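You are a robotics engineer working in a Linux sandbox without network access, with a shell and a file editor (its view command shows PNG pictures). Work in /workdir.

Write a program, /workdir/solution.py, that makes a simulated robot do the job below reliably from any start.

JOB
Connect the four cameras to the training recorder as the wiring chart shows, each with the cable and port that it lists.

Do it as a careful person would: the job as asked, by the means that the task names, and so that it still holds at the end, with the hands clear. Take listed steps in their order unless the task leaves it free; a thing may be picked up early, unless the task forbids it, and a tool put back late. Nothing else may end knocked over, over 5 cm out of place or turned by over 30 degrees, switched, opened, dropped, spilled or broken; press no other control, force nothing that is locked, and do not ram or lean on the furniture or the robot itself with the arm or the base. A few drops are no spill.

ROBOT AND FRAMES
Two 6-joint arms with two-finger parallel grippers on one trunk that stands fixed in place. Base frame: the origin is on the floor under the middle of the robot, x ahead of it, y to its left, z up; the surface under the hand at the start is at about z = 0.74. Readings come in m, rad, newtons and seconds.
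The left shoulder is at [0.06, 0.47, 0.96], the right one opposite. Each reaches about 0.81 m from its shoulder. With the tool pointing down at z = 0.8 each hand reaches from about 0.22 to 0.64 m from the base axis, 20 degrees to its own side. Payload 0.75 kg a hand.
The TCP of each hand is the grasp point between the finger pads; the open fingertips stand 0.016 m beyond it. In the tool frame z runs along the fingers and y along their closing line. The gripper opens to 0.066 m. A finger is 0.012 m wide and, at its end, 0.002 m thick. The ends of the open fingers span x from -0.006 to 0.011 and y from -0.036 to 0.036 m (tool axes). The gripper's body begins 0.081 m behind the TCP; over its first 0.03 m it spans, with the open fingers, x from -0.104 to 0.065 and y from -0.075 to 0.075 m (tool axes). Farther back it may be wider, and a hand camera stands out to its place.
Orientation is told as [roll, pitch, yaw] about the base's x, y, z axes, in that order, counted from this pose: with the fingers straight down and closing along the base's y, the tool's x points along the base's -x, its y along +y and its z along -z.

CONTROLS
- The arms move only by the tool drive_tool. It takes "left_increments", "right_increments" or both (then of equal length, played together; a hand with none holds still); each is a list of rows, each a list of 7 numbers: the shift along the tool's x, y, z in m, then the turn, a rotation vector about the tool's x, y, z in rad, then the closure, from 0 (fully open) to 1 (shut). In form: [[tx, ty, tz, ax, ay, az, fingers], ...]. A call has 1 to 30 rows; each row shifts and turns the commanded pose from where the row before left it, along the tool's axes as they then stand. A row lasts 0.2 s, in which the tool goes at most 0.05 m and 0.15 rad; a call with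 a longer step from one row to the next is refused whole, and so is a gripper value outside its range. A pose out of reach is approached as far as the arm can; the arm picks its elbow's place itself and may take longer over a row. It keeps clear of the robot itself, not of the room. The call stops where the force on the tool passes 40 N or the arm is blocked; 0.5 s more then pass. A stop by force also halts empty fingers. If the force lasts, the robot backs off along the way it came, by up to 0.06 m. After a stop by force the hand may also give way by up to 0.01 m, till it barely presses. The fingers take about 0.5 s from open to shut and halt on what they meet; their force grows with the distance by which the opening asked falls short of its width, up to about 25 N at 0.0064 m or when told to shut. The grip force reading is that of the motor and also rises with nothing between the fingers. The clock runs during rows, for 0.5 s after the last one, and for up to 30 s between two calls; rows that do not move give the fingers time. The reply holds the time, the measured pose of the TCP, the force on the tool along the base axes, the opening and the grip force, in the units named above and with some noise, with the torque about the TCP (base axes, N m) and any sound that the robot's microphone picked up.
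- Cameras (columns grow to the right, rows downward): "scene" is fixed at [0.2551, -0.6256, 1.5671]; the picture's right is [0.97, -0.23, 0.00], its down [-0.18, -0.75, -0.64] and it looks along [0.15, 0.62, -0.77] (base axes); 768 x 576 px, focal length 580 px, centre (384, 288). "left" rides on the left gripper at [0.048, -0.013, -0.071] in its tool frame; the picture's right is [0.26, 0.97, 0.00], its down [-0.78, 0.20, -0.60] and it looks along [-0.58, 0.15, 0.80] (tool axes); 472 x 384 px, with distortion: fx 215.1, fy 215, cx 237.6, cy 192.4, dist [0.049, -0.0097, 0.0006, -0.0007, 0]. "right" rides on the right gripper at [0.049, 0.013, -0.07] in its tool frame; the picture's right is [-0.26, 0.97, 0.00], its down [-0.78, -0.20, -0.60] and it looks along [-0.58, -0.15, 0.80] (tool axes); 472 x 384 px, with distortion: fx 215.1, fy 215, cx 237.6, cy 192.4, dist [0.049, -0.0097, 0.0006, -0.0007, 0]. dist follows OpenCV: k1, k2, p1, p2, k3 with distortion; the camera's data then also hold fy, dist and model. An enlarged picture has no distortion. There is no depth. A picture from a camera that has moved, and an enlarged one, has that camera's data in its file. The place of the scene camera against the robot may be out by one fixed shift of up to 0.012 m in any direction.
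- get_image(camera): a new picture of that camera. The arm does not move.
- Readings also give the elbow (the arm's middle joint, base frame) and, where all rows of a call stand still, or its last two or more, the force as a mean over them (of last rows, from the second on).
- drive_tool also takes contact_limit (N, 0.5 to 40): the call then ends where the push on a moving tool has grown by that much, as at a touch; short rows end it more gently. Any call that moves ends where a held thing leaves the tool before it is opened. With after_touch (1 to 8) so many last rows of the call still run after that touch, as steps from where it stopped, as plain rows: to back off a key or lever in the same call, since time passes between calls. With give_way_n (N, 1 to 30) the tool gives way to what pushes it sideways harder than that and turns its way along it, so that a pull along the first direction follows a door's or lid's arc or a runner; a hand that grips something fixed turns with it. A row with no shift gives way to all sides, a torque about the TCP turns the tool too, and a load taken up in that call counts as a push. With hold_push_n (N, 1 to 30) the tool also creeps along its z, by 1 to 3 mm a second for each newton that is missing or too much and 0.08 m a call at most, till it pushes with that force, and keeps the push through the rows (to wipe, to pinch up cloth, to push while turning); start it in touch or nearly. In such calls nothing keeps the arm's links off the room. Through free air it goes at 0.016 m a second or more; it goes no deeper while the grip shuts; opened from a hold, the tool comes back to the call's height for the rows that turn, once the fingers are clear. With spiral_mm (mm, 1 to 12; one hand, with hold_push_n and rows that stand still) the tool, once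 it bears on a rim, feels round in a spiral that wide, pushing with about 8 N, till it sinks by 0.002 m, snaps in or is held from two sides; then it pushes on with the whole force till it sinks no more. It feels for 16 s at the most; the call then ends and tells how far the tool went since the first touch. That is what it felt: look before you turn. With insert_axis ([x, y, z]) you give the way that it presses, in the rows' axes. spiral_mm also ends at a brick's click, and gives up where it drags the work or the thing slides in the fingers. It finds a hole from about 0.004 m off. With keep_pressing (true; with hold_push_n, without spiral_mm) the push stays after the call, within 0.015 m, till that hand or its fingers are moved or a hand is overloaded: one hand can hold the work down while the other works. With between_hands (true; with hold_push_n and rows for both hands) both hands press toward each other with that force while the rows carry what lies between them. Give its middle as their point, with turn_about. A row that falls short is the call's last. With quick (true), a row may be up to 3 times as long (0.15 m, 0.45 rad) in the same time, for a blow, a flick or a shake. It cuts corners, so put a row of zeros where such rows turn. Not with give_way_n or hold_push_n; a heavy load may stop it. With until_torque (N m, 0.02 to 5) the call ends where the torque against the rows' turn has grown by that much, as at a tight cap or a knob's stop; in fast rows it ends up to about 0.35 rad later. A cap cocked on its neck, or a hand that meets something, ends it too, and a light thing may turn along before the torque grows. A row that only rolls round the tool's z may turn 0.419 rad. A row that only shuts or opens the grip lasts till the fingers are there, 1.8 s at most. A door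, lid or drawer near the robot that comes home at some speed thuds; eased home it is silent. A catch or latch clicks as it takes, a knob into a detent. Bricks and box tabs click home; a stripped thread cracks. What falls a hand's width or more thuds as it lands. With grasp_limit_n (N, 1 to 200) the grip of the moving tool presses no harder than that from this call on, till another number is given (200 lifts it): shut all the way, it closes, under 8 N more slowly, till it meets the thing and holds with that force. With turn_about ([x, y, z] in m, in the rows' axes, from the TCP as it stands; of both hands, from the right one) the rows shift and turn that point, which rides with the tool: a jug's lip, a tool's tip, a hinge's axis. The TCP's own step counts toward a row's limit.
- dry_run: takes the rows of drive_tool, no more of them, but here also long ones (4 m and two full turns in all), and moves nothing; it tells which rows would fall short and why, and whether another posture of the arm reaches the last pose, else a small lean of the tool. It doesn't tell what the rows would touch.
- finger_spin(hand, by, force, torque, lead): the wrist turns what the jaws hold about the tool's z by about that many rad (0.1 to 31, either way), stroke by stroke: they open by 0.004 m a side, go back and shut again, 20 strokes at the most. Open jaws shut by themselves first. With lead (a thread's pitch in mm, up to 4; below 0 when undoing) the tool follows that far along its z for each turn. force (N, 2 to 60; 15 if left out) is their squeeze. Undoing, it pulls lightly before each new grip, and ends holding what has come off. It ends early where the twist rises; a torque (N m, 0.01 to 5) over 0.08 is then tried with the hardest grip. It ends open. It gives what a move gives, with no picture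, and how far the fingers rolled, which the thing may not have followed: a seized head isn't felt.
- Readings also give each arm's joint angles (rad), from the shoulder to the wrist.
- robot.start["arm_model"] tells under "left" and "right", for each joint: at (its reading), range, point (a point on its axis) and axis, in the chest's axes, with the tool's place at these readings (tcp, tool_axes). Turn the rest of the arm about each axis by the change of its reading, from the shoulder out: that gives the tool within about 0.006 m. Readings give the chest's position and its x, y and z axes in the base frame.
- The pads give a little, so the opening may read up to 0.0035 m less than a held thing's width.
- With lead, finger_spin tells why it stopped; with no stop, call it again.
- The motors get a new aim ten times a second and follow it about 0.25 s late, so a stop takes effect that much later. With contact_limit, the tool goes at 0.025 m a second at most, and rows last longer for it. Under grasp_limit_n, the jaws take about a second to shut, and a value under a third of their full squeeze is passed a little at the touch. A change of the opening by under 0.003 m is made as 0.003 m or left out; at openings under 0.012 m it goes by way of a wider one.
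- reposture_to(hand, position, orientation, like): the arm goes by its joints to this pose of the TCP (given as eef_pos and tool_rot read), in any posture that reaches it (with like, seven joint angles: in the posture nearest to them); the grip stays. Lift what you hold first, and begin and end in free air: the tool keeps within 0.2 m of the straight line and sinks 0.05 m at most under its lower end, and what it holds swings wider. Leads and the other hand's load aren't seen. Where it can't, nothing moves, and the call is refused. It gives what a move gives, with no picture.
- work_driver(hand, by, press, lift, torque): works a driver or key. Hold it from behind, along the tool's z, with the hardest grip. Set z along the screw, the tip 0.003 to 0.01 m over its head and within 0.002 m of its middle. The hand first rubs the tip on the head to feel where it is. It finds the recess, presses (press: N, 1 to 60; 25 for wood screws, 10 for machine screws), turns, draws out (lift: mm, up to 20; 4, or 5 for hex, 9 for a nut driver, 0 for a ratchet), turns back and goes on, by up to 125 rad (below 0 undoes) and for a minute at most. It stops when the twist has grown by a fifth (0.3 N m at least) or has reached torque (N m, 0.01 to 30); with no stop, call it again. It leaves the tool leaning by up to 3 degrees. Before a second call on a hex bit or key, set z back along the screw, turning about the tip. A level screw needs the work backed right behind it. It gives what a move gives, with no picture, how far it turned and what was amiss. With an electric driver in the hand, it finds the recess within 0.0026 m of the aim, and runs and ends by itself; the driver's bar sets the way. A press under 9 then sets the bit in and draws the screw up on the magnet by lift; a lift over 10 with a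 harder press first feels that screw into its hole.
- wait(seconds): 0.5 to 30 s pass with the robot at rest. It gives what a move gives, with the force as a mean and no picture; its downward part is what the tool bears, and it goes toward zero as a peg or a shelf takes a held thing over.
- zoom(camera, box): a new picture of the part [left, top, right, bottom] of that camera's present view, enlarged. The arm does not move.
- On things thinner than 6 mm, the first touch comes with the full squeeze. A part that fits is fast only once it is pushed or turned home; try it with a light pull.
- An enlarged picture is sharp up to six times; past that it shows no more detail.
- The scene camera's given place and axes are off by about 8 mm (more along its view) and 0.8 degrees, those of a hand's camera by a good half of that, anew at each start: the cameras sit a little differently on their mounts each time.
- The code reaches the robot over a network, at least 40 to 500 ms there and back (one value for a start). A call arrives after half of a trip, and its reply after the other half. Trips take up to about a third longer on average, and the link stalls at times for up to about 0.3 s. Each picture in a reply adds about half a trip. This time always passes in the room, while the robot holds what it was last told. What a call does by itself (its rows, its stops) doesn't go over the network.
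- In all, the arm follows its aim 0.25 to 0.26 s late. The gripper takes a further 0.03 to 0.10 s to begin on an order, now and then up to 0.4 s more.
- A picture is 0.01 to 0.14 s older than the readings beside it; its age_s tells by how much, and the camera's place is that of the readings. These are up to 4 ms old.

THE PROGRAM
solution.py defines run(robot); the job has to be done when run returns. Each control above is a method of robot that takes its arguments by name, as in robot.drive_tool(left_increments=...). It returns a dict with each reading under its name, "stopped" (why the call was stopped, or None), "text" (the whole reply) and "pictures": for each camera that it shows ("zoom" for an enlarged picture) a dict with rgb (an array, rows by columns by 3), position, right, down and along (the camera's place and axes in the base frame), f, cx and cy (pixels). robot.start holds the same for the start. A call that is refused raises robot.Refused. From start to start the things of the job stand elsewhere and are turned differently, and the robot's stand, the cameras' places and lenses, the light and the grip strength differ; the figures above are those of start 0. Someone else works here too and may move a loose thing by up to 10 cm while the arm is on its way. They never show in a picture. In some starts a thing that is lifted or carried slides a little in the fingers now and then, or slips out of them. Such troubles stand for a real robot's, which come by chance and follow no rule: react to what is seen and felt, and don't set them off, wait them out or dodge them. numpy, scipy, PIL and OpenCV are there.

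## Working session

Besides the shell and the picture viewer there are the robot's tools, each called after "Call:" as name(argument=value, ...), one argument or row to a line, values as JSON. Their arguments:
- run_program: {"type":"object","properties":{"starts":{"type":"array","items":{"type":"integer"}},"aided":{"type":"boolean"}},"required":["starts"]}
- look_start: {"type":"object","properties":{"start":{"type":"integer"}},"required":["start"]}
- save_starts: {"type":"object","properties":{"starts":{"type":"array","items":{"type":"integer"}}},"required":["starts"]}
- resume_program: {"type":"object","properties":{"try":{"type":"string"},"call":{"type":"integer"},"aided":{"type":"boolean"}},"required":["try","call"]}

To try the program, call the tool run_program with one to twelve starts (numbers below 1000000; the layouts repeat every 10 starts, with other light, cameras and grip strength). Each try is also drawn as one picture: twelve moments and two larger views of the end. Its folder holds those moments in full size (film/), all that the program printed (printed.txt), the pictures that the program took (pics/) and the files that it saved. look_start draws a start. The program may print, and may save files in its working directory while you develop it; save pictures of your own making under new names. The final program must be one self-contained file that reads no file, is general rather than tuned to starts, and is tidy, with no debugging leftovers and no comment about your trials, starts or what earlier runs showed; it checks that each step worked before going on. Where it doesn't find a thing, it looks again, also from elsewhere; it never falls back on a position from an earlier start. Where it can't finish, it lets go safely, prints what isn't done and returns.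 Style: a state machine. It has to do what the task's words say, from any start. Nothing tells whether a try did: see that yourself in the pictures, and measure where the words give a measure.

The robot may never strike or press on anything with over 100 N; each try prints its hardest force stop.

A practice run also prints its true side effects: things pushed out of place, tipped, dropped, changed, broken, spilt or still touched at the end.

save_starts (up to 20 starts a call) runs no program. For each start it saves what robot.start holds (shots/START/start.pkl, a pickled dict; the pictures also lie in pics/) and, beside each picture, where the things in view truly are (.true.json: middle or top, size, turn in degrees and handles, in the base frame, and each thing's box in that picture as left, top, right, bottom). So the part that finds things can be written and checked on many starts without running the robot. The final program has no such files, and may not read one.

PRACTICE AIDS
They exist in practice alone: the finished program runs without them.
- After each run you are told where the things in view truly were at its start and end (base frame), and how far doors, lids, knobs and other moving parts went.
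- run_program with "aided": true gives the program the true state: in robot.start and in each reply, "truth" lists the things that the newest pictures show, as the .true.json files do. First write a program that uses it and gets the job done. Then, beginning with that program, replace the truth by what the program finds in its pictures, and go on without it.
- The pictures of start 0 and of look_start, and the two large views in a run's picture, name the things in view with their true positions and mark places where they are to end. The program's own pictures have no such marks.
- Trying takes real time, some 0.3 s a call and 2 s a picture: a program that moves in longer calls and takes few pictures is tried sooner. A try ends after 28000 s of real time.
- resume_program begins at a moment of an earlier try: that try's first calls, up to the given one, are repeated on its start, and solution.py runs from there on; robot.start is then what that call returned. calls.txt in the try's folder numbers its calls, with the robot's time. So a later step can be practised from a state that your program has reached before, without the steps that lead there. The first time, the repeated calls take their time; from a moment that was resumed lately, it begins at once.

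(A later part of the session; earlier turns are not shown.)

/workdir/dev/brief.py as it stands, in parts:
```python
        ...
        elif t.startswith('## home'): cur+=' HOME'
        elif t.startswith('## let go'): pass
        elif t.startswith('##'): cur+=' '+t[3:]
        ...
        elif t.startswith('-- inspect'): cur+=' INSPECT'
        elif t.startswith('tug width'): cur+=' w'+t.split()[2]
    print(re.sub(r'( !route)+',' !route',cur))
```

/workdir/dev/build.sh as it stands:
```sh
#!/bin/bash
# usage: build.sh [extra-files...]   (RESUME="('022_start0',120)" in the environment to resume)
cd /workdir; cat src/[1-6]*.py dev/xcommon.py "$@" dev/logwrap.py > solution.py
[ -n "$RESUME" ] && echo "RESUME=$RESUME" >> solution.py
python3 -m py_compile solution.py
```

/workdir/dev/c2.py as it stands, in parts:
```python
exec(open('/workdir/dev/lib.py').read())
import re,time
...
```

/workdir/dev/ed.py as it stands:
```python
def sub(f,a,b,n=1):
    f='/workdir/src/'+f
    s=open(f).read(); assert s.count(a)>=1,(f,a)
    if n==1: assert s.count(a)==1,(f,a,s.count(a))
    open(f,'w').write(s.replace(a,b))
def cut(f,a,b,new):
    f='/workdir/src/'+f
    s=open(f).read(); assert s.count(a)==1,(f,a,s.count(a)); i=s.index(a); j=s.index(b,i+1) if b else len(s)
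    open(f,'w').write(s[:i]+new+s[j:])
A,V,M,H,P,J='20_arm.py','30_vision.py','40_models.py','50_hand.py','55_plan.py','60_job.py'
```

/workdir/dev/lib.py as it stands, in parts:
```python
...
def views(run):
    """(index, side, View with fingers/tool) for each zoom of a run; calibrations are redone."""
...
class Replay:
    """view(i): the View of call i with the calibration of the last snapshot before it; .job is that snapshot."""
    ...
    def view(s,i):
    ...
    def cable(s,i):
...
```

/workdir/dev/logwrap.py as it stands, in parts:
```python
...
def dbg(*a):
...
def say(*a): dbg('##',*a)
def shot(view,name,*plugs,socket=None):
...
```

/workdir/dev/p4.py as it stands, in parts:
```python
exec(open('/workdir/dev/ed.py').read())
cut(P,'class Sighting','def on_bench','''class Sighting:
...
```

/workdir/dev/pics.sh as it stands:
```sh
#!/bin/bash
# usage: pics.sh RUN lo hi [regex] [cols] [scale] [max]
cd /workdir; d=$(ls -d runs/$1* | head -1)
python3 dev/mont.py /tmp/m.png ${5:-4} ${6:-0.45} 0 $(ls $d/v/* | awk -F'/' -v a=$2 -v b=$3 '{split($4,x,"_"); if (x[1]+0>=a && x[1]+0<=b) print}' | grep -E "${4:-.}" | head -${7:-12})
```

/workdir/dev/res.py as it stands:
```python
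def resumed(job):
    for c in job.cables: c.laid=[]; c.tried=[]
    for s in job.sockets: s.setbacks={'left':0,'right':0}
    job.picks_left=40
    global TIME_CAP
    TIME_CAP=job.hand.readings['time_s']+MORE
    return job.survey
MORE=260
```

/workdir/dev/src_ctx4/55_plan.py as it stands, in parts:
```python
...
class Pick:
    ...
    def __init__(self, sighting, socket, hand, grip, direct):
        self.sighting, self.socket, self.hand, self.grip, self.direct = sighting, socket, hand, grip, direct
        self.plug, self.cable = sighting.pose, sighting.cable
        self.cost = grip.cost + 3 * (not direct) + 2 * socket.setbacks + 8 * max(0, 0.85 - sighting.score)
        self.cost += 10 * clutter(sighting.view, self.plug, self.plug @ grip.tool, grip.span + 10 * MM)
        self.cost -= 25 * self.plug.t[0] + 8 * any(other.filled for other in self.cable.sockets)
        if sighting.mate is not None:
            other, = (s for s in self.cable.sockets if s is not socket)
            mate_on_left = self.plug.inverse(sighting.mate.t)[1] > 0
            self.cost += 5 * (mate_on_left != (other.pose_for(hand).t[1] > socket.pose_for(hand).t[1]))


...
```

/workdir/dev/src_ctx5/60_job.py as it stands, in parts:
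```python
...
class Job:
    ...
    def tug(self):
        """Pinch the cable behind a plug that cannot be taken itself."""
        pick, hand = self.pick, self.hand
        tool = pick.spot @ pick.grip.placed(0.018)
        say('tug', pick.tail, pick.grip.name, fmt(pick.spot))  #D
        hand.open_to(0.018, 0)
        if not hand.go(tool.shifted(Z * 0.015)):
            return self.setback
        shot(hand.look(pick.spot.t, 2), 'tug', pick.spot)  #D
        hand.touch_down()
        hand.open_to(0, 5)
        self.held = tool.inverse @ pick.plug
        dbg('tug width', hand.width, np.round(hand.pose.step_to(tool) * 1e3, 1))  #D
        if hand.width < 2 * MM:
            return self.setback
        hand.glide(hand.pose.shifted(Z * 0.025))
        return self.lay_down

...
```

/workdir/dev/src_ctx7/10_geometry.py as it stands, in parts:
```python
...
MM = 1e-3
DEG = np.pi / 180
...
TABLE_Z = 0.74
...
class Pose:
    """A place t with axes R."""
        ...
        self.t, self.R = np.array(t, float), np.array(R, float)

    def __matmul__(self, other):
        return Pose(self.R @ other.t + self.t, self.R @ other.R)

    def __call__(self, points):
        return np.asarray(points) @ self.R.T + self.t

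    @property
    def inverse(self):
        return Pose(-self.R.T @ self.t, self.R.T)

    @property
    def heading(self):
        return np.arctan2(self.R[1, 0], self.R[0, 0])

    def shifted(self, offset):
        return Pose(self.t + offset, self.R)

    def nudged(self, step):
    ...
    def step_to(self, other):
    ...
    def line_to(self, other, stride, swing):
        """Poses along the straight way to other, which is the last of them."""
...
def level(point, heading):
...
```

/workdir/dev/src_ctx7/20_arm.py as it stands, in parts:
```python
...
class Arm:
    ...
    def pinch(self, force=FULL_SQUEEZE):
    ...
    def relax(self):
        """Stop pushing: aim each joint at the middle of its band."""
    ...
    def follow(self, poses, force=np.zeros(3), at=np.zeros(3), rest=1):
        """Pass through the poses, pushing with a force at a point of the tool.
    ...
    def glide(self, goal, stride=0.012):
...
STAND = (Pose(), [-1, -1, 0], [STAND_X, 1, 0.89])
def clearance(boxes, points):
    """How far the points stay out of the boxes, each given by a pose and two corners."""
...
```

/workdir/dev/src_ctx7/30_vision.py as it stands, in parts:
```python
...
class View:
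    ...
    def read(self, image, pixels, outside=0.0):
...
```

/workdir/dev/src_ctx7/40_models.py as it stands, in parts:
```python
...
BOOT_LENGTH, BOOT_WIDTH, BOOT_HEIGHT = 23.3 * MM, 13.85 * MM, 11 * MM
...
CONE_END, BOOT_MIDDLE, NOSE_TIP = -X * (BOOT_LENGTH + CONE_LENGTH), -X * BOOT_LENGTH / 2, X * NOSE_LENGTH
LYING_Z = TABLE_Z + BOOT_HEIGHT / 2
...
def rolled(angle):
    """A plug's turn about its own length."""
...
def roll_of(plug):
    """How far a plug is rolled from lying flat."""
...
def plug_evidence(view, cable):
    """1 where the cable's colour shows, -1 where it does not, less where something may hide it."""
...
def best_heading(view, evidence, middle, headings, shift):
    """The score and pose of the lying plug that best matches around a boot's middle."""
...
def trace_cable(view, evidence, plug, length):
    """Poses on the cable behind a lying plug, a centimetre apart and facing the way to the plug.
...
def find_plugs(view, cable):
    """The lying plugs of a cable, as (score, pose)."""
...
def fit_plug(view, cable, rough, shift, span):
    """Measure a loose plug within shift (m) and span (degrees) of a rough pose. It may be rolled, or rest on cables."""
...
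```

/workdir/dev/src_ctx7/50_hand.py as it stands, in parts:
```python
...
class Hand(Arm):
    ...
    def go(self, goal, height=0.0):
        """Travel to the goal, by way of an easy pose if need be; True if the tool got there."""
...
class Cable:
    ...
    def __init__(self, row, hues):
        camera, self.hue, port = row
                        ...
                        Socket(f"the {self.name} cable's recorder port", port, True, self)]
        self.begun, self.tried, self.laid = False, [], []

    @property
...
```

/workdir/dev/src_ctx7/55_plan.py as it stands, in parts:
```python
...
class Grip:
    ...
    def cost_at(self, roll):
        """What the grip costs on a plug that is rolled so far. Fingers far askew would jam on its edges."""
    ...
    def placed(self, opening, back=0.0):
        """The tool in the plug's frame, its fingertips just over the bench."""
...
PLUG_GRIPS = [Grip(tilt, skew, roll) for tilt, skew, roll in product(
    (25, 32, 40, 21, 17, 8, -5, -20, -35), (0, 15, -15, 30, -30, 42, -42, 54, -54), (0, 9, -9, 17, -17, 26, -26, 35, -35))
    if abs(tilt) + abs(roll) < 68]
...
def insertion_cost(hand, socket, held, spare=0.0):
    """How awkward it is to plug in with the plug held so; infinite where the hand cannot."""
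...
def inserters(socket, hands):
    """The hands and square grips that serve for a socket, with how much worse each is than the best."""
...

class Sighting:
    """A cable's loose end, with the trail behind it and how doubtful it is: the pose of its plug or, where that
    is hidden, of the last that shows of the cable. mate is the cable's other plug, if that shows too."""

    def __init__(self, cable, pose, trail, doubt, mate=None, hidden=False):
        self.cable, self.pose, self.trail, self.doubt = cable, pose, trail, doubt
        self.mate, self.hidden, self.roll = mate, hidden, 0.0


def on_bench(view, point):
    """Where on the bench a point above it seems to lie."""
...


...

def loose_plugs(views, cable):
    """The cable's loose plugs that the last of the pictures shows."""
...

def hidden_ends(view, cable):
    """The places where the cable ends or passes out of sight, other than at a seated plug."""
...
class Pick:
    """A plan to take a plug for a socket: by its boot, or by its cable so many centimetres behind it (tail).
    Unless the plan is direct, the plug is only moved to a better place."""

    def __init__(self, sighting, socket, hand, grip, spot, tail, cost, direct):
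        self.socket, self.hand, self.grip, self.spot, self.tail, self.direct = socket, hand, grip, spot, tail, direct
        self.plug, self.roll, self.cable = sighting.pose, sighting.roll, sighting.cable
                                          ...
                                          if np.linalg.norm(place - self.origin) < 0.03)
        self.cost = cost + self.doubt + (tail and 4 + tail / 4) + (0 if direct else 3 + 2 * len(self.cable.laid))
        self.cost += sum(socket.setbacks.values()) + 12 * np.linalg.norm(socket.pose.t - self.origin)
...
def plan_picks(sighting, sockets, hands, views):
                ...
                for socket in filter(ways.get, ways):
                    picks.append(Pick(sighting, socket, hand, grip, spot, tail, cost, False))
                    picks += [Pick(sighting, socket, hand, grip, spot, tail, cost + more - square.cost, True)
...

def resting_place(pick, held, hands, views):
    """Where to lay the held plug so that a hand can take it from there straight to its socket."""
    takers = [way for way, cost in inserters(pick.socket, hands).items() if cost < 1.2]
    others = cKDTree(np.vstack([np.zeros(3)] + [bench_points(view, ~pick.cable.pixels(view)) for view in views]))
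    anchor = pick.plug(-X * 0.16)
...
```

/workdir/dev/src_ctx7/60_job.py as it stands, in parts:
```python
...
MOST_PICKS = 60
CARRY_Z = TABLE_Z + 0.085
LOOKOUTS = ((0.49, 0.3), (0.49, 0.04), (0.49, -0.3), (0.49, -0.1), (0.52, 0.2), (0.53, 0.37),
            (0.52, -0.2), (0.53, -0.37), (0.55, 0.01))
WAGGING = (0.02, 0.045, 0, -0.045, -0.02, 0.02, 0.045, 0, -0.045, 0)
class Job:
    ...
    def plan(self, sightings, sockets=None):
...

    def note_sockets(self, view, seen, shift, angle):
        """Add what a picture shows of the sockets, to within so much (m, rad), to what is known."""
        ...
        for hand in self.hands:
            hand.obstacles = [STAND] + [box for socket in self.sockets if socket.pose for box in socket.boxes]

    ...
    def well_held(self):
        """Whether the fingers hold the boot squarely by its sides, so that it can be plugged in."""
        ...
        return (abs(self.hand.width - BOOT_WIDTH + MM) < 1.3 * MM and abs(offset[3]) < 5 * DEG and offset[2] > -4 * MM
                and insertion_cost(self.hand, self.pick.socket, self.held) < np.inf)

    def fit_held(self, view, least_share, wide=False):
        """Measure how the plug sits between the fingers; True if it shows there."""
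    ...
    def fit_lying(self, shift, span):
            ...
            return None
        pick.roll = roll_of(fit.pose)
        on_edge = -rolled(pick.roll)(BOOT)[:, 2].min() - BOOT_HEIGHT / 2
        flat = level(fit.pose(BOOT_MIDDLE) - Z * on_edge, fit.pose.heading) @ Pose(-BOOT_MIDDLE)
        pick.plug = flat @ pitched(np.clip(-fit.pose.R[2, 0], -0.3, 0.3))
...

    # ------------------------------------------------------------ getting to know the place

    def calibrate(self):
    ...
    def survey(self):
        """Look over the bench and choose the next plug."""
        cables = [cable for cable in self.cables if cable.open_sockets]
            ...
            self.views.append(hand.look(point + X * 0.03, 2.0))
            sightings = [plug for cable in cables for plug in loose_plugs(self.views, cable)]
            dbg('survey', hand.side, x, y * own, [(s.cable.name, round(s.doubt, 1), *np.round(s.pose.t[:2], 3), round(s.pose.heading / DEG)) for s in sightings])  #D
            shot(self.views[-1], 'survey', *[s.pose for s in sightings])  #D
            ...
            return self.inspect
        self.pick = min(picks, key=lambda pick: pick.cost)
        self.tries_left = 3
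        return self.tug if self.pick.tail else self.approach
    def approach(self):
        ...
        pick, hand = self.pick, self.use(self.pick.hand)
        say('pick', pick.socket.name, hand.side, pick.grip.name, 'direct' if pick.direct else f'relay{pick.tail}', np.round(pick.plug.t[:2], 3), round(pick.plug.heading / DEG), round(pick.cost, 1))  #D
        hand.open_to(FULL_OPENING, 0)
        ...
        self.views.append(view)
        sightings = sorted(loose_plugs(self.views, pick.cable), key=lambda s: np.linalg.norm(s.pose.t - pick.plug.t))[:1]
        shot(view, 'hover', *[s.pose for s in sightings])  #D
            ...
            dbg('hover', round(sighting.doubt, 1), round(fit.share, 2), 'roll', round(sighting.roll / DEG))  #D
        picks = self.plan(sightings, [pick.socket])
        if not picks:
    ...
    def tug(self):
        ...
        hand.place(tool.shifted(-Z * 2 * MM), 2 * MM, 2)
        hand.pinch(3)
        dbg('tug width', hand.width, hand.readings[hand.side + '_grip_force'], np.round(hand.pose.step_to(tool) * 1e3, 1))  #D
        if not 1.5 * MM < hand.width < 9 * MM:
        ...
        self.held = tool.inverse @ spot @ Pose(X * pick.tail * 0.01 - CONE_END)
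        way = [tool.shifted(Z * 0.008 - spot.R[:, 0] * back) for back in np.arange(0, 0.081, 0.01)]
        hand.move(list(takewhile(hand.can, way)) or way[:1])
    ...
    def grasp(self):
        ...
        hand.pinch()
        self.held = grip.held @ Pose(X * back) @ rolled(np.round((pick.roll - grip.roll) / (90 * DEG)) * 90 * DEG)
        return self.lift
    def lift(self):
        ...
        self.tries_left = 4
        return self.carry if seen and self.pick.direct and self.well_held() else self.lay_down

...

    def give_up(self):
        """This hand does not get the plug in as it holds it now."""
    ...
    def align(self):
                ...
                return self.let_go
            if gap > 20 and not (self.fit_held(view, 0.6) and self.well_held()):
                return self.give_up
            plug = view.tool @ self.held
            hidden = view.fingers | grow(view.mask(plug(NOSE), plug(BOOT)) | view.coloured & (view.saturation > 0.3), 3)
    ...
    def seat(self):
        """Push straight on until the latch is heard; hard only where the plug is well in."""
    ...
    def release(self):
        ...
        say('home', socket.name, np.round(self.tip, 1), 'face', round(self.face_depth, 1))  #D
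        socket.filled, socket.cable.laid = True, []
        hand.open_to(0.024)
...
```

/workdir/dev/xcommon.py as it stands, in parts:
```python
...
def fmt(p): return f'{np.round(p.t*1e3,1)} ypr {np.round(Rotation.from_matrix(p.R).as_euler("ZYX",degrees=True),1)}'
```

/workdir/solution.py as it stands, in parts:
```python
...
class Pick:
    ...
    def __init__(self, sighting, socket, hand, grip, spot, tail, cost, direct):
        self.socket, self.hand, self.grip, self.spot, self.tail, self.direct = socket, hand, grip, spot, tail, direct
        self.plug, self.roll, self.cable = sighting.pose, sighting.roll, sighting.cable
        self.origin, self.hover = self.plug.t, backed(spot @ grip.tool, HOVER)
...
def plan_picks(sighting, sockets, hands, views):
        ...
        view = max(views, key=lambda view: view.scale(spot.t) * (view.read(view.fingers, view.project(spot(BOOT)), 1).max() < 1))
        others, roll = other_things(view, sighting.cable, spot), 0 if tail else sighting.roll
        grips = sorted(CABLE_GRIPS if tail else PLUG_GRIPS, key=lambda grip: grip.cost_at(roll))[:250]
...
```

```bash
cd /workdir; cat > dev/c3.py <<'E'
exec(open('/workdir/dev/lib.py').read())
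import re,time
def reverse(p): return p@Pose(BOOT_MIDDLE)@level([0,0,0],np.pi)@Pose(-BOOT_MIDDLE)
for run in sys.argv[1:]:
    R=Replay(run); out=[]; seen=[]
    idx=[n for n,t in R.lines if t.startswith('survey')]
    t0=time.time()
    for i in idx:
        v=R.view(i)
        for c in R.job.cables:
            if not c.open_sockets: continue
            for s,p in find_plugs(v,c):
                if any(np.linalg.norm(p.t-q)<0.012 for q in seen) or any(np.linalg.norm(p.t-on_bench(v,q.t))<0.025 for q in c.seats): continue
                seen.append(p.t)
                a=fit_plug(v,c,p,3*MM,0); b=fit_plug(v,c,reverse(p),4*MM,4)
                out.append(f'{i}{c.name[0]}:{s:.2f} {a.count}/{a.share:.2f} r{roll_of(a.pose)/DEG:.0f} {b.count}'.replace('0.','.')+(' <<<' if b.count>0.9*a.count else ''))
    print(run,v.size,round(time.time()-t0),' | '.join(out))
E
time python3 dev/c3.py 033_start102 031_start103 031_start104 2>&1 | cut -c1-1000
```

```text
033_start102 [472 383] 6 117o:.56 14/.56 r-34 0 | 117g:.87 28/1.00 r-11 21 | 117g:.75 22/.85 r-9 20 <<< | 117p:.92 36/1.00 r3 23 | 117p:.91 31/1.00 r-1 23 | 119r:.90 26/.96 r-13 26 <<< | 119r:.71 14/.93 r79 0 | 152o:.60 11/.85 r1 0 | 152r:.91 33/1.00 r0 24 | 154o:.55 13/.76 r3 0 | 179o:.93 26/1.00 r10 17 | 179g:.73 26/.90 r54 0 | 214g:.85 27/.90 r-4 0 | 241g:.86 36/1.00 r-15 0 | 241g:.75 26/1.00 r-15 21
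031_start103 [472 383] 15 62o:.95 28/.88 r8 23 | 62o:.94 26/.93 r6 21 | 62g:.89 29/1.00 r45 25 | 62r:.96 40/1.00 r2 0 | 62r:.94 42/1.00 r1 28 | 64p:.94 31/.97 r3 28 <<< | 64p:.82 24/1.00 r-2 0 | 64g:.92 25/.86 r-7 23 <<< | 83o:.96 40/1.00 r4 0 | 83o:.95 27/1.00 r5 18 | 83o:.52 11/.28 r35 0 | 120o:.93 38/1.00 r1 0 | 120o:.57 13/.42 r-1 0 | 120o:.55 15/.38 r-1 0 | 120r:.92 31/1.00 r-2 27 | 131o:.53 14/.74 r33 0 | 166o:.89 29/1.00 r6 0 | 198r:.93 32/1.00 r-2 0 | 200r:.93 40/1.00 r-1 27 | 218p:.90 42/1.00 r-0 29 | 218g:.81 30/.97 r-6 0 | 220g:.91 31/.94 r-6 21 | 253g:.89 31/1.00 r-9 25 | 306r:.87 42/.95 r-1 0 | 344r:.84 42/1.00 r8 29 | 414p:.59 25/1.00 r87 26 <<< | 448p:.53 12/.31 r85 0 | 469p:.52 30/.83 r30 0 | 506p:.85 38/.93 r5 0 | 528p:.80 37/1.00 r-6 22 | 550p:.72 29/.91 r49 0 | 571p:.69 30/.91 r-1 0 | 686p:.60 27/.82 r-11 0 | 705p:.77 27/.87 r-6 0 | 805p:.72 26/.90 r-13 0
031_start104 [472 383] 23 58p:.53 22/1.00 r-4 0 | 58o:.95 22/.96 r-44 20 <<< | 58o:.93 18/.90 r8 0 | 58o:.51 13/.59 r-43 0 | 58r:.95 35/1.00 r7 22 | 58r:.92 39/1.00 r0 0 | 60p:.92 29/.97 r-1 26 | 60g:.91 26/.93 r-4 20 | 60g:.90 24/1.00 r-2 19 | 81o:.93 28/.97 r-4 23 | 116o:.93 20/.87 r7 24 <<< | 116o:.51 12/.75 r1 0 | 118g:.51 6/.25 r-1 0 | 139o:.75 22/.96 r28 0 | 139o:.52 10/.43 r-42 0 | 139o:.52 13/.46 r-1 0 | 161o:.55 9/.45 r-31 0 | 184o:.55 13/.54 r2 0 | 245r:.94 37/1.00 r2 0 | 351o:.82 33/1.00 r-47 0 | 374p:.90 38/1.00 r-6 26 | 374g:.88 31/.94 r-13 21 | 374g:.85 27/.96 r-11 17 | 398o:.82 33/1.00 r-47 0 | 398g:.90 29/1.00 r-19 20 | 398g:.88 33/1.00 r-10 22 | 398g:.56 17/.61 r-7 0 | 400g:.50 14/.50 r39 0 | 400g:.50 13/.37 r2 0 | 466p:.93 31/1.00 r-1 22 | 466g:.88 34/1.00 r-10 21 | 468p:.94 42/1.00 r15 28 | 500p:.92 36/1.00 r72 23 | 500o:.73 23/.96 r34 17 | 500r:.84 36/.86 r-1 0 | 502p:.54 17/.85 r9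 0 | 535p:.93 23/1.00 r1 0 | 535p:.51 6/.21 r89 0 | 535o:.83 15/.75 r31 0 | 557o:.91 3
real	0m44.026s
user	0m42.630s
sys	0m0.213s
```

```bash
cd /workdir; cat > /tmp/e.py <<'E'
exec(open('/workdir/dev/ed.py').read())
# sightings
cut(P,'class Sighting:','def on_bench','''class Sighting:
    """A cable's loose end, with the trail behind it and how doubtful it is: the pose of its plug or, where that
    is hidden, of the last that shows of the cable. mate is the cable's other plug, if that shows too."""

    def __init__(self, cable, pose, trail, doubt, hidden=False):
        self.cable, self.pose, self.trail, self.doubt, self.hidden = cable, pose, trail, doubt, hidden
        self.mate, self.roll = None, cable.roll


''')
cut(P,'def loose_plugs','def hidden_ends','''def loose_plugs(views, cable, devices, expected=None):
    """The cable's loose plugs that the last of the pictures shows; seated ones and mirror images are left out."""
    view, sightings = views[-1], []
    plugs = find_plugs(view, cable)
    if expected:
        plugs.append(best_heading(view, plug_evidence(view, cable), expected(BOOT_MIDDLE),
                                  expected.heading + np.arange(-12, 13, 4) * DEG, 0.015))
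    seated = [on_bench(view, seat(way * BOOT_MIDDLE)) for seat in cable.seats for way in (1, -1)]
    for score, pose in plugs:
        middle = pose(BOOT_MIDDLE)
        apart = 0.008 + 0.035 * np.linalg.norm(middle - view.camera.t)
        if clearance(devices, middle[None]) < 0 or any(np.linalg.norm(middle - seat) < apart for seat in seated):
            continue
        fit = fit_plug(view, cable, pose, 3 * MM, 0)
        if fit.share > 0.4:
            trail = max((trace_cable(seen, plug_evidence(seen, cable), pose, 20) for seen in views), key=len)
            sightings.append(Sighting(cable, pose, trail, 8 * max(0, 0.85 - score) + 10 * max(0, 0.8 - fit.share)))
            if fit.count > 38 and expected:
                sightings[-1].roll = roll_of(fit.pose)
    sightings.sort(key=lambda sighting: sighting.doubt)
    sightings = [sighting for k, sighting in enumerate(sightings) if all(
        np.linalg.norm(sighting.pose(BOOT_MIDDLE) - other.pose(BOOT_MIDDLE)) > 12 * MM for other in sightings[:k])]
    sightings = sightings[:len(cable.open_sockets)]
    if len(sightings) == 2:
        sightings[0].mate, sightings[1].mate = sightings[1].pose, sightings[0].pose
    return sightings


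''')
sub(P,'''    Unless the plan is direct, the plug is only moved to a better place."""

    def __init__(self, sighting, socket, hand, grip, spot, tail, cost, direct):
        self.socket, self.hand, self.grip, self.spot, self.tail, self.direct = socket, hand, grip, spot, tail, direct''',
'''    final is the grip with which the same hand plugs it in; without one the plug is only moved to a better place."""

    def __init__(self, sighting, socket, hand, grip, spot, tail, cost, final=None):
        self.socket, self.hand, self.grip, self.spot, self.tail, self.final = socket, hand, grip, spot, tail, final
        self.regrips_left = 2''')
sub(P,"(0 if direct else 3 + 2 * len(self.cable.laid))","(0 if final else 3 + 2 * len(self.cable.laid))")
cut(P,'''                    picks.append(Pick(sighting, socket, hand, grip, spot, tail, cost, False))''','def resting_place','''                    picks.append(Pick(sighting, socket, hand, grip, spot, tail, cost))
                    finals = {square: more - square.cost if square.tilt == grip.tilt else more + 2
                              for (inserter, square), more in ways[socket].items() if inserter is hand}
                    if finals and not tail and abs(roll - grip.roll) < 45 * DEG:
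                        final = min(finals, key=finals.get)
                        picks.append(Pick(sighting, socket, hand, grip, spot, tail, cost + finals[final], final))
    return picks


def next_takers(pick, hands):
    """The hands that serve well for the pick's socket, with the grips in which they would take the plug.
    A twisted cable rolls its plug back the same way wherever that is laid."""
    return [(hand, min((grip for grip in PLUG_GRIPS if grip.tilt == square.tilt), key=lambda grip: grip.cost_at(pick.cable.roll)))
            for (hand, square), cost in inserters(pick.socket, hands).items() if cost < 1.2]


''')
sub(P,'''def resting_place(pick, held, hands, views):
    """Where to lay the held plug so that a hand can take it from there straight to its socket."""
    takers = [way for way, cost in inserters(pick.socket, hands).items() if cost < 1.2]
''','''def resting_place(pick, held, takers, views):
    """Where to lay the held plug so that one of the takers, each a hand with a grip, can have it."""
''')
sub(H,"self.begun, self.tried, self.laid = False, [], []","self.begun, self.tried, self.laid = False, [], []\n        self.side, self.roll = 0, 0.0")
# job
sub(J,'''    def note_sockets(''','''    @property
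    def devices(self):
        return [box for socket in self.sockets if socket.pose for box in socket.boxes]

    def note_sockets(''')
sub(J,"hand.obstacles = [STAND] + [box for socket in self.sockets if socket.pose for box in socket.boxes]","hand.obstacles = [STAND] + self.devices")
sub(J,'''                and insertion_cost(self.hand, self.pick.socket, self.held) < np.inf)''','''                and self.pick.grip.tilt == self.pick.final.tilt and insertion_cost(self.hand, self.pick.socket, self.held) < np.inf)''')
sub(J,'''        pick.roll = roll_of(fit.pose)
''','''        pick.roll = roll_of(fit.pose)
        pick.cable.roll = pick.roll if pick.cable.seats else 0.0
''')
sub(J,'''    # ------------------------------------------------------------ getting to know the place
''','''    def set_down(self, takers):
        """Bring the plug down on the bench, as upright as the hand can, where one of the takers can have it."""
        hand = self.hand
        roll = 0 if self.pick.tail else self.pick.grip.held.step_to(self.held)[3]
        mended = np.clip(roll, -35 * DEG, 35 * DEG)
        held = self.held @ rolled(mended - roll)
        place = resting_place(self.pick, held, takers, self.views)
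        say('lay down', 'back' if place is self.pick.plug else '', fmt(place))  #D
        tool = (place @ held.inverse).shifted(Z * (MM + 8 * MM * abs(mended)))
        return place, hand.go(tool.shifted(Z * 0.02), CARRY_Z - 0.02) and hand.glide(tool, 6 * MM)

    # ------------------------------------------------------------ getting to know the place
''')
sub(J,"for plug in loose_plugs(self.views, cable)]\n","""for plug in loose_plugs(self.views, cable, self.devices)]
            for sighting in sightings:
                sighting.cable.side = sighting.cable.side or np.sign(np.sin(sighting.pose.heading))
""")
sub(J,'''        self.pick = min(picks, key=lambda pick: pick.cost)
''','''        cleared = [cable.side for cable in self.cables if cable.begun]
        self.pick = min(picks, key=lambda pick: pick.cost - 15 * (pick.cable.side in cleared))
''')
sub(J,'''"""Look over the bench and choose the next plug."""''','''"""Look over the bench and choose the next plug: one cable after the other, and one side of the bench first."""''')
sub(J,"'direct' if pick.direct else","f'direct{pick.final.tilt}' if pick.final else")
cut(J,'''        sightings = sorted(loose_plugs(self.views, pick.cable)''','''        picks = self.plan(sightings, [pick.socket])''','''        sightings = sorted(loose_plugs(self.views, pick.cable, self.devices, pick.plug),
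                           key=lambda sighting: np.linalg.norm(sighting.pose.t - pick.plug.t))[:1]
        shot(view, 'hover', *[s.pose for s in sightings])  #D
        dbg('hover', [(round(s.doubt, 1), 'roll', round(s.roll / DEG)) for s in sightings])  #D
''')
sub(J,'''        hand.pinch(3)
        dbg('tug width\'''','''        hand.pinch()
        dbg('tug width\'''')
sub(J,'''        way = [tool.shifted(Z * 0.008 - spot''','''        hand.glide(tool.shifted(Z * 6 * MM))
        hand.pinch(LIGHT_PINCH)
        way = [tool.shifted(Z * 0.008 - spot''')
sub(J,"pick.grip.name, pick.direct, fmt","pick.grip.name, fmt")
cut(J,'''        return self.carry if seen and self.pick.direct''','    def give_up','''        if not (seen and self.pick.final):
            return self.lay_down
        return self.carry if self.well_held() else self.regrip

    def regrip(self):
        """Press the plug on the bench, lightly pinched, and slide the fingers over it to where they should be."""
        pick, hand = self.pick, self.hand
        pick.regrips_left -= 1
        if pick.regrips_left < 0 or abs(pick.grip.held.step_to(self.held)[3]) > 60 * DEG:
            return self.lay_down
        say('regrip')  #D
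        place, reached = self.set_down([(hand, pick.final)])
        if not reached:
            return self.let_go
        hand.pinch(LIGHT_PINCH)
        plug = level(np.r_[(hand.pose @ self.held).t[:2], LYING_Z], place.heading)
        tool = plug @ pick.final.placed(BOOT_WIDTH)
        hand.follow(hand.pose.line_to(tool.shifted(-Z * MM), 2 * MM, 0.06), -Z * 8, rest=2)
        dbg('slid', np.round(hand.pose.step_to(tool) / np.repeat([MM, DEG], 3), 1), hand.width)  #D
        hand.relax()
        hand.pinch()
        pick.grip, self.held = pick.final, pick.final.held
        return self.lift

    def lay_down(self):
        """Put the plug where it is easier to take, for this hand or the other."""
        place, _ = self.set_down(next_takers(self.pick, self.hands))
        self.pick.cable.laid.append(place.t)
        return self.let_go

''')
sub(J,'''            if gap > 20 and not (self.fit_held(view, 0.6) and self.well_held()):
                return self.give_up
''','''            if gap > 20 and not self.fit_held(view, 0.55):
                return self.give_up
            if gap > 20 and not self.well_held():
                return self.regrip
''')
sub(J,"socket.filled, socket.cable.laid = True, []","socket.filled, socket.cable.laid, socket.cable.roll = True, [], 0.0")
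sub(J,"CARRY_Z = TABLE_Z + 0.085\n","CARRY_Z = TABLE_Z + 0.085\nLIGHT_PINCH = 3\n")
E
python3 /tmp/e.py; sed -i 's/for c in job.cables: c.laid=\[\]; c.tried=\[\]/for c in job.cables: c.laid=[]; c.tried=[]; c.side=getattr(c,"side",0); c.roll=getattr(c,"roll",0.0)/' dev/res.py
sed -i "s/elif t.startswith('## let go'): pass/elif t.startswith('## let go'): pass\n        elif t.startswith('## regrip'): cur+=' RG'/" dev/brief.py
RESUME="[('031_start104',157)]" dev/build.sh dev/res.py; python3 dev/brief.py 032 | cut -c1-140 | head -20
```

```text
== 032_start104
161 Oc R (25,0,0) d [.356 -.093] -76
163 tug Oc R 1 (8,0,0) [.361 -.099] -72. w.0176
179 Oc R (25,0,0) d [.355 -.093] -76
182 Oc L (25,0,-26) r [.36 -.099] -76 g l >(35.-10.-9.)
205 Oc R (25,0,0) d [.356 -.102] -80
207 tug Oc R 3 (8,0,0) [.359 -.101] -76. w.0044 >(35.-2.-45.)
226 Oc R (25,15,0) d [.33 -.026] -64
228 tug Oc R 1 (8,0,0) [.333 -.032] -6. w.0042 >(41..-15.)
247 Oc R (25,0,0) d [.406 -.004] -28
249 tug Oc R 1 (8,0,0) [.408 -.009] -4. w.0046 >(37.8.15.)
268 Oc R (25,0,0) d [.356 .007] -36
270 tug Oc R 1 (8,0,0) [.364 .003] -44. w.0044 >(31.-2.-45.)
290 Oc R (25,0,0) d [.305 -.018] -48
292 tug Oc R 3 (8,0,0) [.308 -.024] -48. w.0189
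308 Oc R (25,0,0) d [.305 -.019] -48
311 Oc L (25,0,-35) r [.308 -.024] -48
313 tug Oc L 5 (8,0,-12) [.306 -.026] -48. w.0044 >(33.-16.-75.)Traceback (most recent call last):
  File "/tmp/e.py", line 123, in <module>
    sub(J,"pick.grip.name, pick.direct, fmt","pick.grip.name, fmt")
    ~~~^^^^^^^^^^^^^^^^^^^^^^^^^^^^^^^^^^^^^^^^^^^^^^^^^^^^^^^^^^^^
  File "<string>", line 3, in sub
AssertionError: ('/workdir/src/60_job.py', 'pick.grip.name, pick.direct, fmt')
```

Call:
resume_program(
  try="runs/031_start104",
  call=157,
)

```text
start 104: the program crashed; ended at 269 s after 16 calls; force stops 0; side effects: cw orange cable a is still touched; cw orange cable is still touched; picture: runs/034_start104/film.png
truly, at the start (base frame, m): red network cable middle [0.334, 0.234, 0.743]; red plug middle [0.247, 0.072, 0.745], turned 160.0 degrees; red plug middle [0.292, 0.055, 0.745], turned 160.0 degrees; green network cable middle [0.375, -0.237, 0.744]; green plug middle [0.406, -0.057, 0.745], turned -16.0 degrees; green plug middle [0.454, -0.069, 0.745], turned -18.0 degrees; orange network cable middle [0.483, 0.288, 0.805]; orange plug middle [0.391, 0.163, 0.746], turned 162.0 degrees; orange plug middle [0.436, 0.148, 0.746], turned 161.0 degrees; purple network cable middle [0.281, -0.269, 0.744]; purple plug middle [0.239, -0.085, 0.745], turned 7.0 degrees; purple plug middle [0.283, -0.091, 0.745], turned 5.0 degrees
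truly, at the end (base frame, m): red network cable middle [0.331, 0.235, 0.743]; red plug middle [0.247, 0.072, 0.745], turned 160.0 degrees; red plug middle [0.292, 0.055, 0.745], turned 164.0 degrees; green network cable middle [0.375, -0.237, 0.744]; green plug middle [0.406, -0.057, 0.745], turned -16.0 degrees; green plug middle [0.454, -0.069, 0.745], turned -18.0 degrees; orange network cable middle [0.376, 0.104, 0.755]; orange plug middle [0.35, -0.087, 0.752], turned -164.0 degrees; orange plug middle [0.457, 0.006, 0.772], turned -90.0 degrees; purple network cable middle [0.281, -0.269, 0.744]; purple plug middle [0.239, -0.085, 0.745], turned 7.0 degrees; purple plug middle [0.283, -0.091, 0.745], turned 5.0 degrees
Traceback (most recent call last):
  File "solution.py", line 1842, in run
    checkpoint(job,state); state=state()
                                 ~~~~~^^
  File "solution.py", line 1563, in tug
    hand.pinch(LIGHT_PINCH)
               ^^^^^^^^^^^
NameError: name 'LIGHT_PINCH' is not defined
```

```bash
cd /workdir; grep -n "dbg('grasp'" src/60_job.py; python3 - <<'E'
s=open('/tmp/e.py').read()
i=s.index('sub(J,"pick.grip.name, pick.direct, fmt"')
rest=s[i:].replace('"pick.grip.name, pick.direct, fmt","pick.grip.name, fmt"','"grip.name, pick.direct, fmt","grip.name, fmt"')
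exec(open('/workdir/dev/ed.py').read()); exec(rest)
sub(P,'''    def __init__(self, cable, pose, trail, doubt, hidden=False):
        self.cable, self.pose, self.trail, self.doubt, self.hidden = cable, pose, trail, doubt, hidden
        self.mate, self.roll = None, cable.roll
''','''    def __init__(self, cable, pose, trail, doubt, roll=0.0, hidden=False):
        self.cable, self.pose, self.trail, self.doubt = cable, pose, trail, doubt
        self.roll, self.hidden, self.mate = roll, hidden, None
''')
sub(P,'''            sightings.append(Sighting(cable, pose, trail, 8 * max(0, 0.85 - score) + 10 * max(0, 0.8 - fit.share)))
            if fit.count > 38 and expected:
                sightings[-1].roll = roll_of(fit.pose)
''','''            doubt = 8 * max(0, 0.85 - score) + 10 * max(0, 0.8 - fit.share)
            sightings.append(Sighting(cable, pose, trail, doubt, roll_of(fit.pose) * (fit.count > 35)))
''')
sub(P,"self.plug, self.roll, self.cable = sighting.pose, sighting.roll, sighting.cable","self.plug, self.cable = sighting.pose, sighting.cable")
sub(P,"0 if tail else sighting.roll","0 if tail else sighting.cable.roll")
sub(J,'''        pick.roll = roll_of(fit.pose)
        pick.cable.roll = pick.roll if pick.cable.seats else 0.0
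        on_edge = -rolled(pick.roll)''','''        pick.cable.roll = roll_of(fit.pose)
        on_edge = -rolled(pick.cable.roll)''')
sub(J,"(pick.roll - grip.roll)","(pick.cable.roll - grip.roll)")
sub(J,'''        picks = self.plan(sightings, [pick.socket])''','''        pick.cable.roll = sightings[0].roll if sightings else 0.0
        picks = self.plan(sightings, [pick.socket])''')
E
grep -n "pick.roll\|\.direct" src/*.py; RESUME="[('031_start104',157)]" dev/build.sh dev/res.py; python3 -m pyflakes solution.py 2>&1 | head -5; python3 - <<'E'
import ast,builtins
s=open('/workdir/solution.py').read(); t=ast.parse(s)
d={n.id for n in ast.walk(t) if isinstance(n,ast.Name) and isinstance(n.ctx,ast.Store)}|{n.name for n in ast.walk(t) if isinstance(n,(ast.FunctionDef,ast.ClassDef))}|{a.arg for n in ast.walk(t) if isinstance(n,ast.arguments) for a in n.args+n.kwonlyargs+[x for x in (n.vararg,n.kwarg) if x]}|{(a.asname or a.name) for n in ast.walk(t) if isinstance(n,(ast.Import,ast.ImportFrom)) for a in n.names}
print({n.id for n in ast.walk(t) if isinstance(n,ast.Name)}-d-set(dir(builtins)))
E
```

```text
310:        dbg('grasp', pick.socket.name, grip.name, pick.direct, fmt(pick.plug))  #D
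python3.13: No module named pyflakes
set()
```

Call:
resume_program(
  try="runs/031_start104",
  call=157,
)

```text
start 104: the program ran to its end; ended at 572 s after 209 calls; force stops 2, the hardest at 40 N; side effects: none; picture: runs/035_start104/film.png
truly, at the start (base frame, m): red network cable middle [0.334, 0.234, 0.743]; red plug middle [0.247, 0.072, 0.745], turned 160.0 degrees; red plug middle [0.292, 0.055, 0.745], turned 160.0 degrees; green network cable middle [0.375, -0.237, 0.744]; green plug middle [0.406, -0.057, 0.745], turned -16.0 degrees; green plug middle [0.454, -0.069, 0.745], turned -18.0 degrees; orange network cable middle [0.483, 0.288, 0.805]; orange plug middle [0.391, 0.163, 0.746], turned 162.0 degrees; orange plug middle [0.436, 0.148, 0.746], turned 161.0 degrees; purple network cable middle [0.281, -0.269, 0.744]; purple plug middle [0.239, -0.085, 0.745], turned 7.0 degrees; purple plug middle [0.283, -0.091, 0.745], turned 5.0 degrees
truly, at the end (base frame, m): red network cable middle [0.315, 0.244, 0.743]; red plug middle [0.178, 0.113, 0.745], turned 140.0 degrees; red plug middle [0.275, 0.061, 0.745], turned 163.0 degrees; green network cable middle [0.375, -0.237, 0.744]; green plug middle [0.409, -0.057, 0.745], turned -19.0 degrees; green plug middle [0.454, -0.069, 0.745], turned -18.0 degrees; orange network cable middle [0.279, -0.153, 0.753]; orange plug middle [0.434, -0.321, 0.75], turned -91.0 degrees; orange plug middle [0.456, 0.005, 0.772], turned -88.0 degrees; purple network cable middle [0.284, -0.273, 0.744]; purple plug middle [0.239, -0.086, 0.745], turned 6.0 degrees; purple plug middle [0.285, -0.098, 0.745], turned 11.0 degrees; teal t-shirt middle [0.321, -0.686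, 0.786], its own corners (two of the hem, then the upper outer ends) [[0.364, -0.588, 0.742], [0.345, -0.62, 0.741], [0.281, -0.59, 0.771], [0.296, -0.59, 0.744]], the middle of its top edge [0.3, -0.745, 0.819], 12% lying open
Not done: the purple cable's camera is not connected.
Not done: the purple cable's recorder port is not connected.
Not done: the orange cable's camera is not connected.
Not done: the green cable's camera is not connected.
Not done: the green cable's recorder port is not connected.
Not done: the red cable's camera is not connected.
Not done: the red cable's recorder port is not connected.
```

```bash
cd /workdir; python3 dev/brief.py 035 | cut -c1-140 | head -20; grep -E "hover|held|slid|lying|down|width" runs/035*/dbg.txt | cut -c1-130 | head -40
```

```text
== 035_start104
161 Oc R (25,0,0) d25 [.355 -.092] -76
163 tug Oc R 1 (8,0,0) [.361 -.099] -72. w.0034 >(27.-18.-9.)
184 Oc R (25,0,-35) d25 [.263 -.173] -96 g l RG >(45...) !stop
205 Oc R (25,15,-17) d25 [.438 -.031] -20
207 tug Oc R 1 (8,0,0) [.444 -.036] -28. w.0034 >(41.2.45.)
228 Oc R (25,30,-35) d25 [.428 .001] 4 g l RG >(39.10.6.) !stop
250 Oc R (25,15,-35) d25 [.433 -.008] 12 g l
285 tug Oc L 3 (8,0,0) [.437 -.021] 4. w.0036 >(35.-8..)
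307 Oc R (25,0,-35) d25 [.367 -.112] -12 g l >(39.-2.3.)
346 Oc R (32,0,-35) d32 [.414 -.022] 12 g l >(45.-32.15.)
[163] hover [(0.2, 'roll', -45)]
[171] tug width 0.0034 27.6 [ 0.7  0.9 -1.8  3.2  3.4  3.5]
[174] -- lay_down t 272 cpu 4
[174] ## lay down  [ 270.  -180.   745.5] ypr [-90.   0.   0.]
[186] hover [(0.2, 'roll', -34)]
[188] lying 129 1.0 [ 267.1 -175.9  748. ] ypr [-95.    0.6 -37.1]
[190] lying 155 0.92 [ 267.2 -176.2  748.2] ypr [-95.1   0.6 -38. ]
[192] down [ 0.7 -0.6  0.9  5.2 -3.2  2.9]
[193] width 0.013
[195] held 73 0.43 [-4.8 -0.3 -5.2] ypr [-1.6  5.1 -6.1] w 0.013
[195] held 137 0.81 [-4.8 -0.4 -5.9] ypr [-1.2  1.1 -5.8] w 0.013
[195] ## lay down  [450.    0.  745.5] ypr [0. 0. 0.]
[207] hover [(0, 'roll', -54)]
[215] tug width 0.0034 28.0 [-0.2  0.8 -1.7 -4.9 -0.7  1.4]
[218] -- lay_down t 344 cpu 12
[218] ## lay down  [410.   20.  745.5] ypr [45.  0.  0.]
[230] hover [(0.4, 'roll', -50)]
[232] lying 127 1.0 [432.4  -3.9 748.3] ypr [  3.5  -2.2 -51.6]
[234] lying 151 1.0 [432.5  -3.3 748.9] ypr [  3.5  -2.2 -52.5]
[238] down [ 0.5  1.4 -1.7 -4.2  3.1 -2.1]
[239] width 0.013
[241] held 32 0.19 [ 2.5 -0.2 -0.4] ypr [-1.5  0.4  4.3] w 0.013
[241] held 105 0.7 [ 4.7  0.8 -5.6] ypr [1.6 2.6 2.5] w 0.013
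[241] ## lay down  [390.  100.  745.5] ypr [60.  0.  0.]
[252] hover [(0, 'roll', -51)]
[254] lying 124 1.0 [436.4 -13.4 748.3] ypr [  9.9  -1.8 -53.9]
[256] lying 128 0.89 [436.7 -13.3 748.8] ypr [  9.7  -1.7 -53.8]
[259] down [ 1.6  2.2 -1.4 -2.5  2.2 -8.1]
[260] width 0.0008
[293] tug width 0.0036 28.3 [-0.6  0.5 -2.5 -0.7 -1.8 -1.1]
[296] -- lay_down t 458 cpu 27
[296] ## lay down  [350.  -80.  745.5] ypr [0. 0. 0.]
[309] hover [(0.2, 'roll', 3)]
[311] lying 117 0.95 [ 369.6 -110.   748.1] ypr [-16.3   5.3 -58.6]
[313] lying 161 0.99 [ 369.5 -110.2  748.4] ypr [-16.3   5.3 -58.7]
[315] down [ 0.3 -0.4 -0.4 -5.8  0.  -0.2]
[316] width 0.0101
[318] held 143 0.97 [-0.1  0.1  0.5] ypr [  0.4  -0.4 -90.8] w 0.0101
[318] -- lay_down t 491 cpu 30
[318] ## lay down  [390.  -20.  745.5] ypr [30.  0.  0.]
```

```bash
cd /workdir; grep -E "stopped|no route" runs/035*/dbg.txt | cut -c1-200 | head; dev/pics.sh 035 160 350 "survey|hover|held" 4 0.45 16
```

```text
[197]    [stopped] stopped in row 7 (right hand): the force on the tool passed its limit at 40 N (the readings are from after the stop); the commanded pose is now the me
[242]    [stopped] stopped in row 4 (right hand): the force on the tool passed its limit at 40 N (the readings are from after the stop); the commanded pose is now the me
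```

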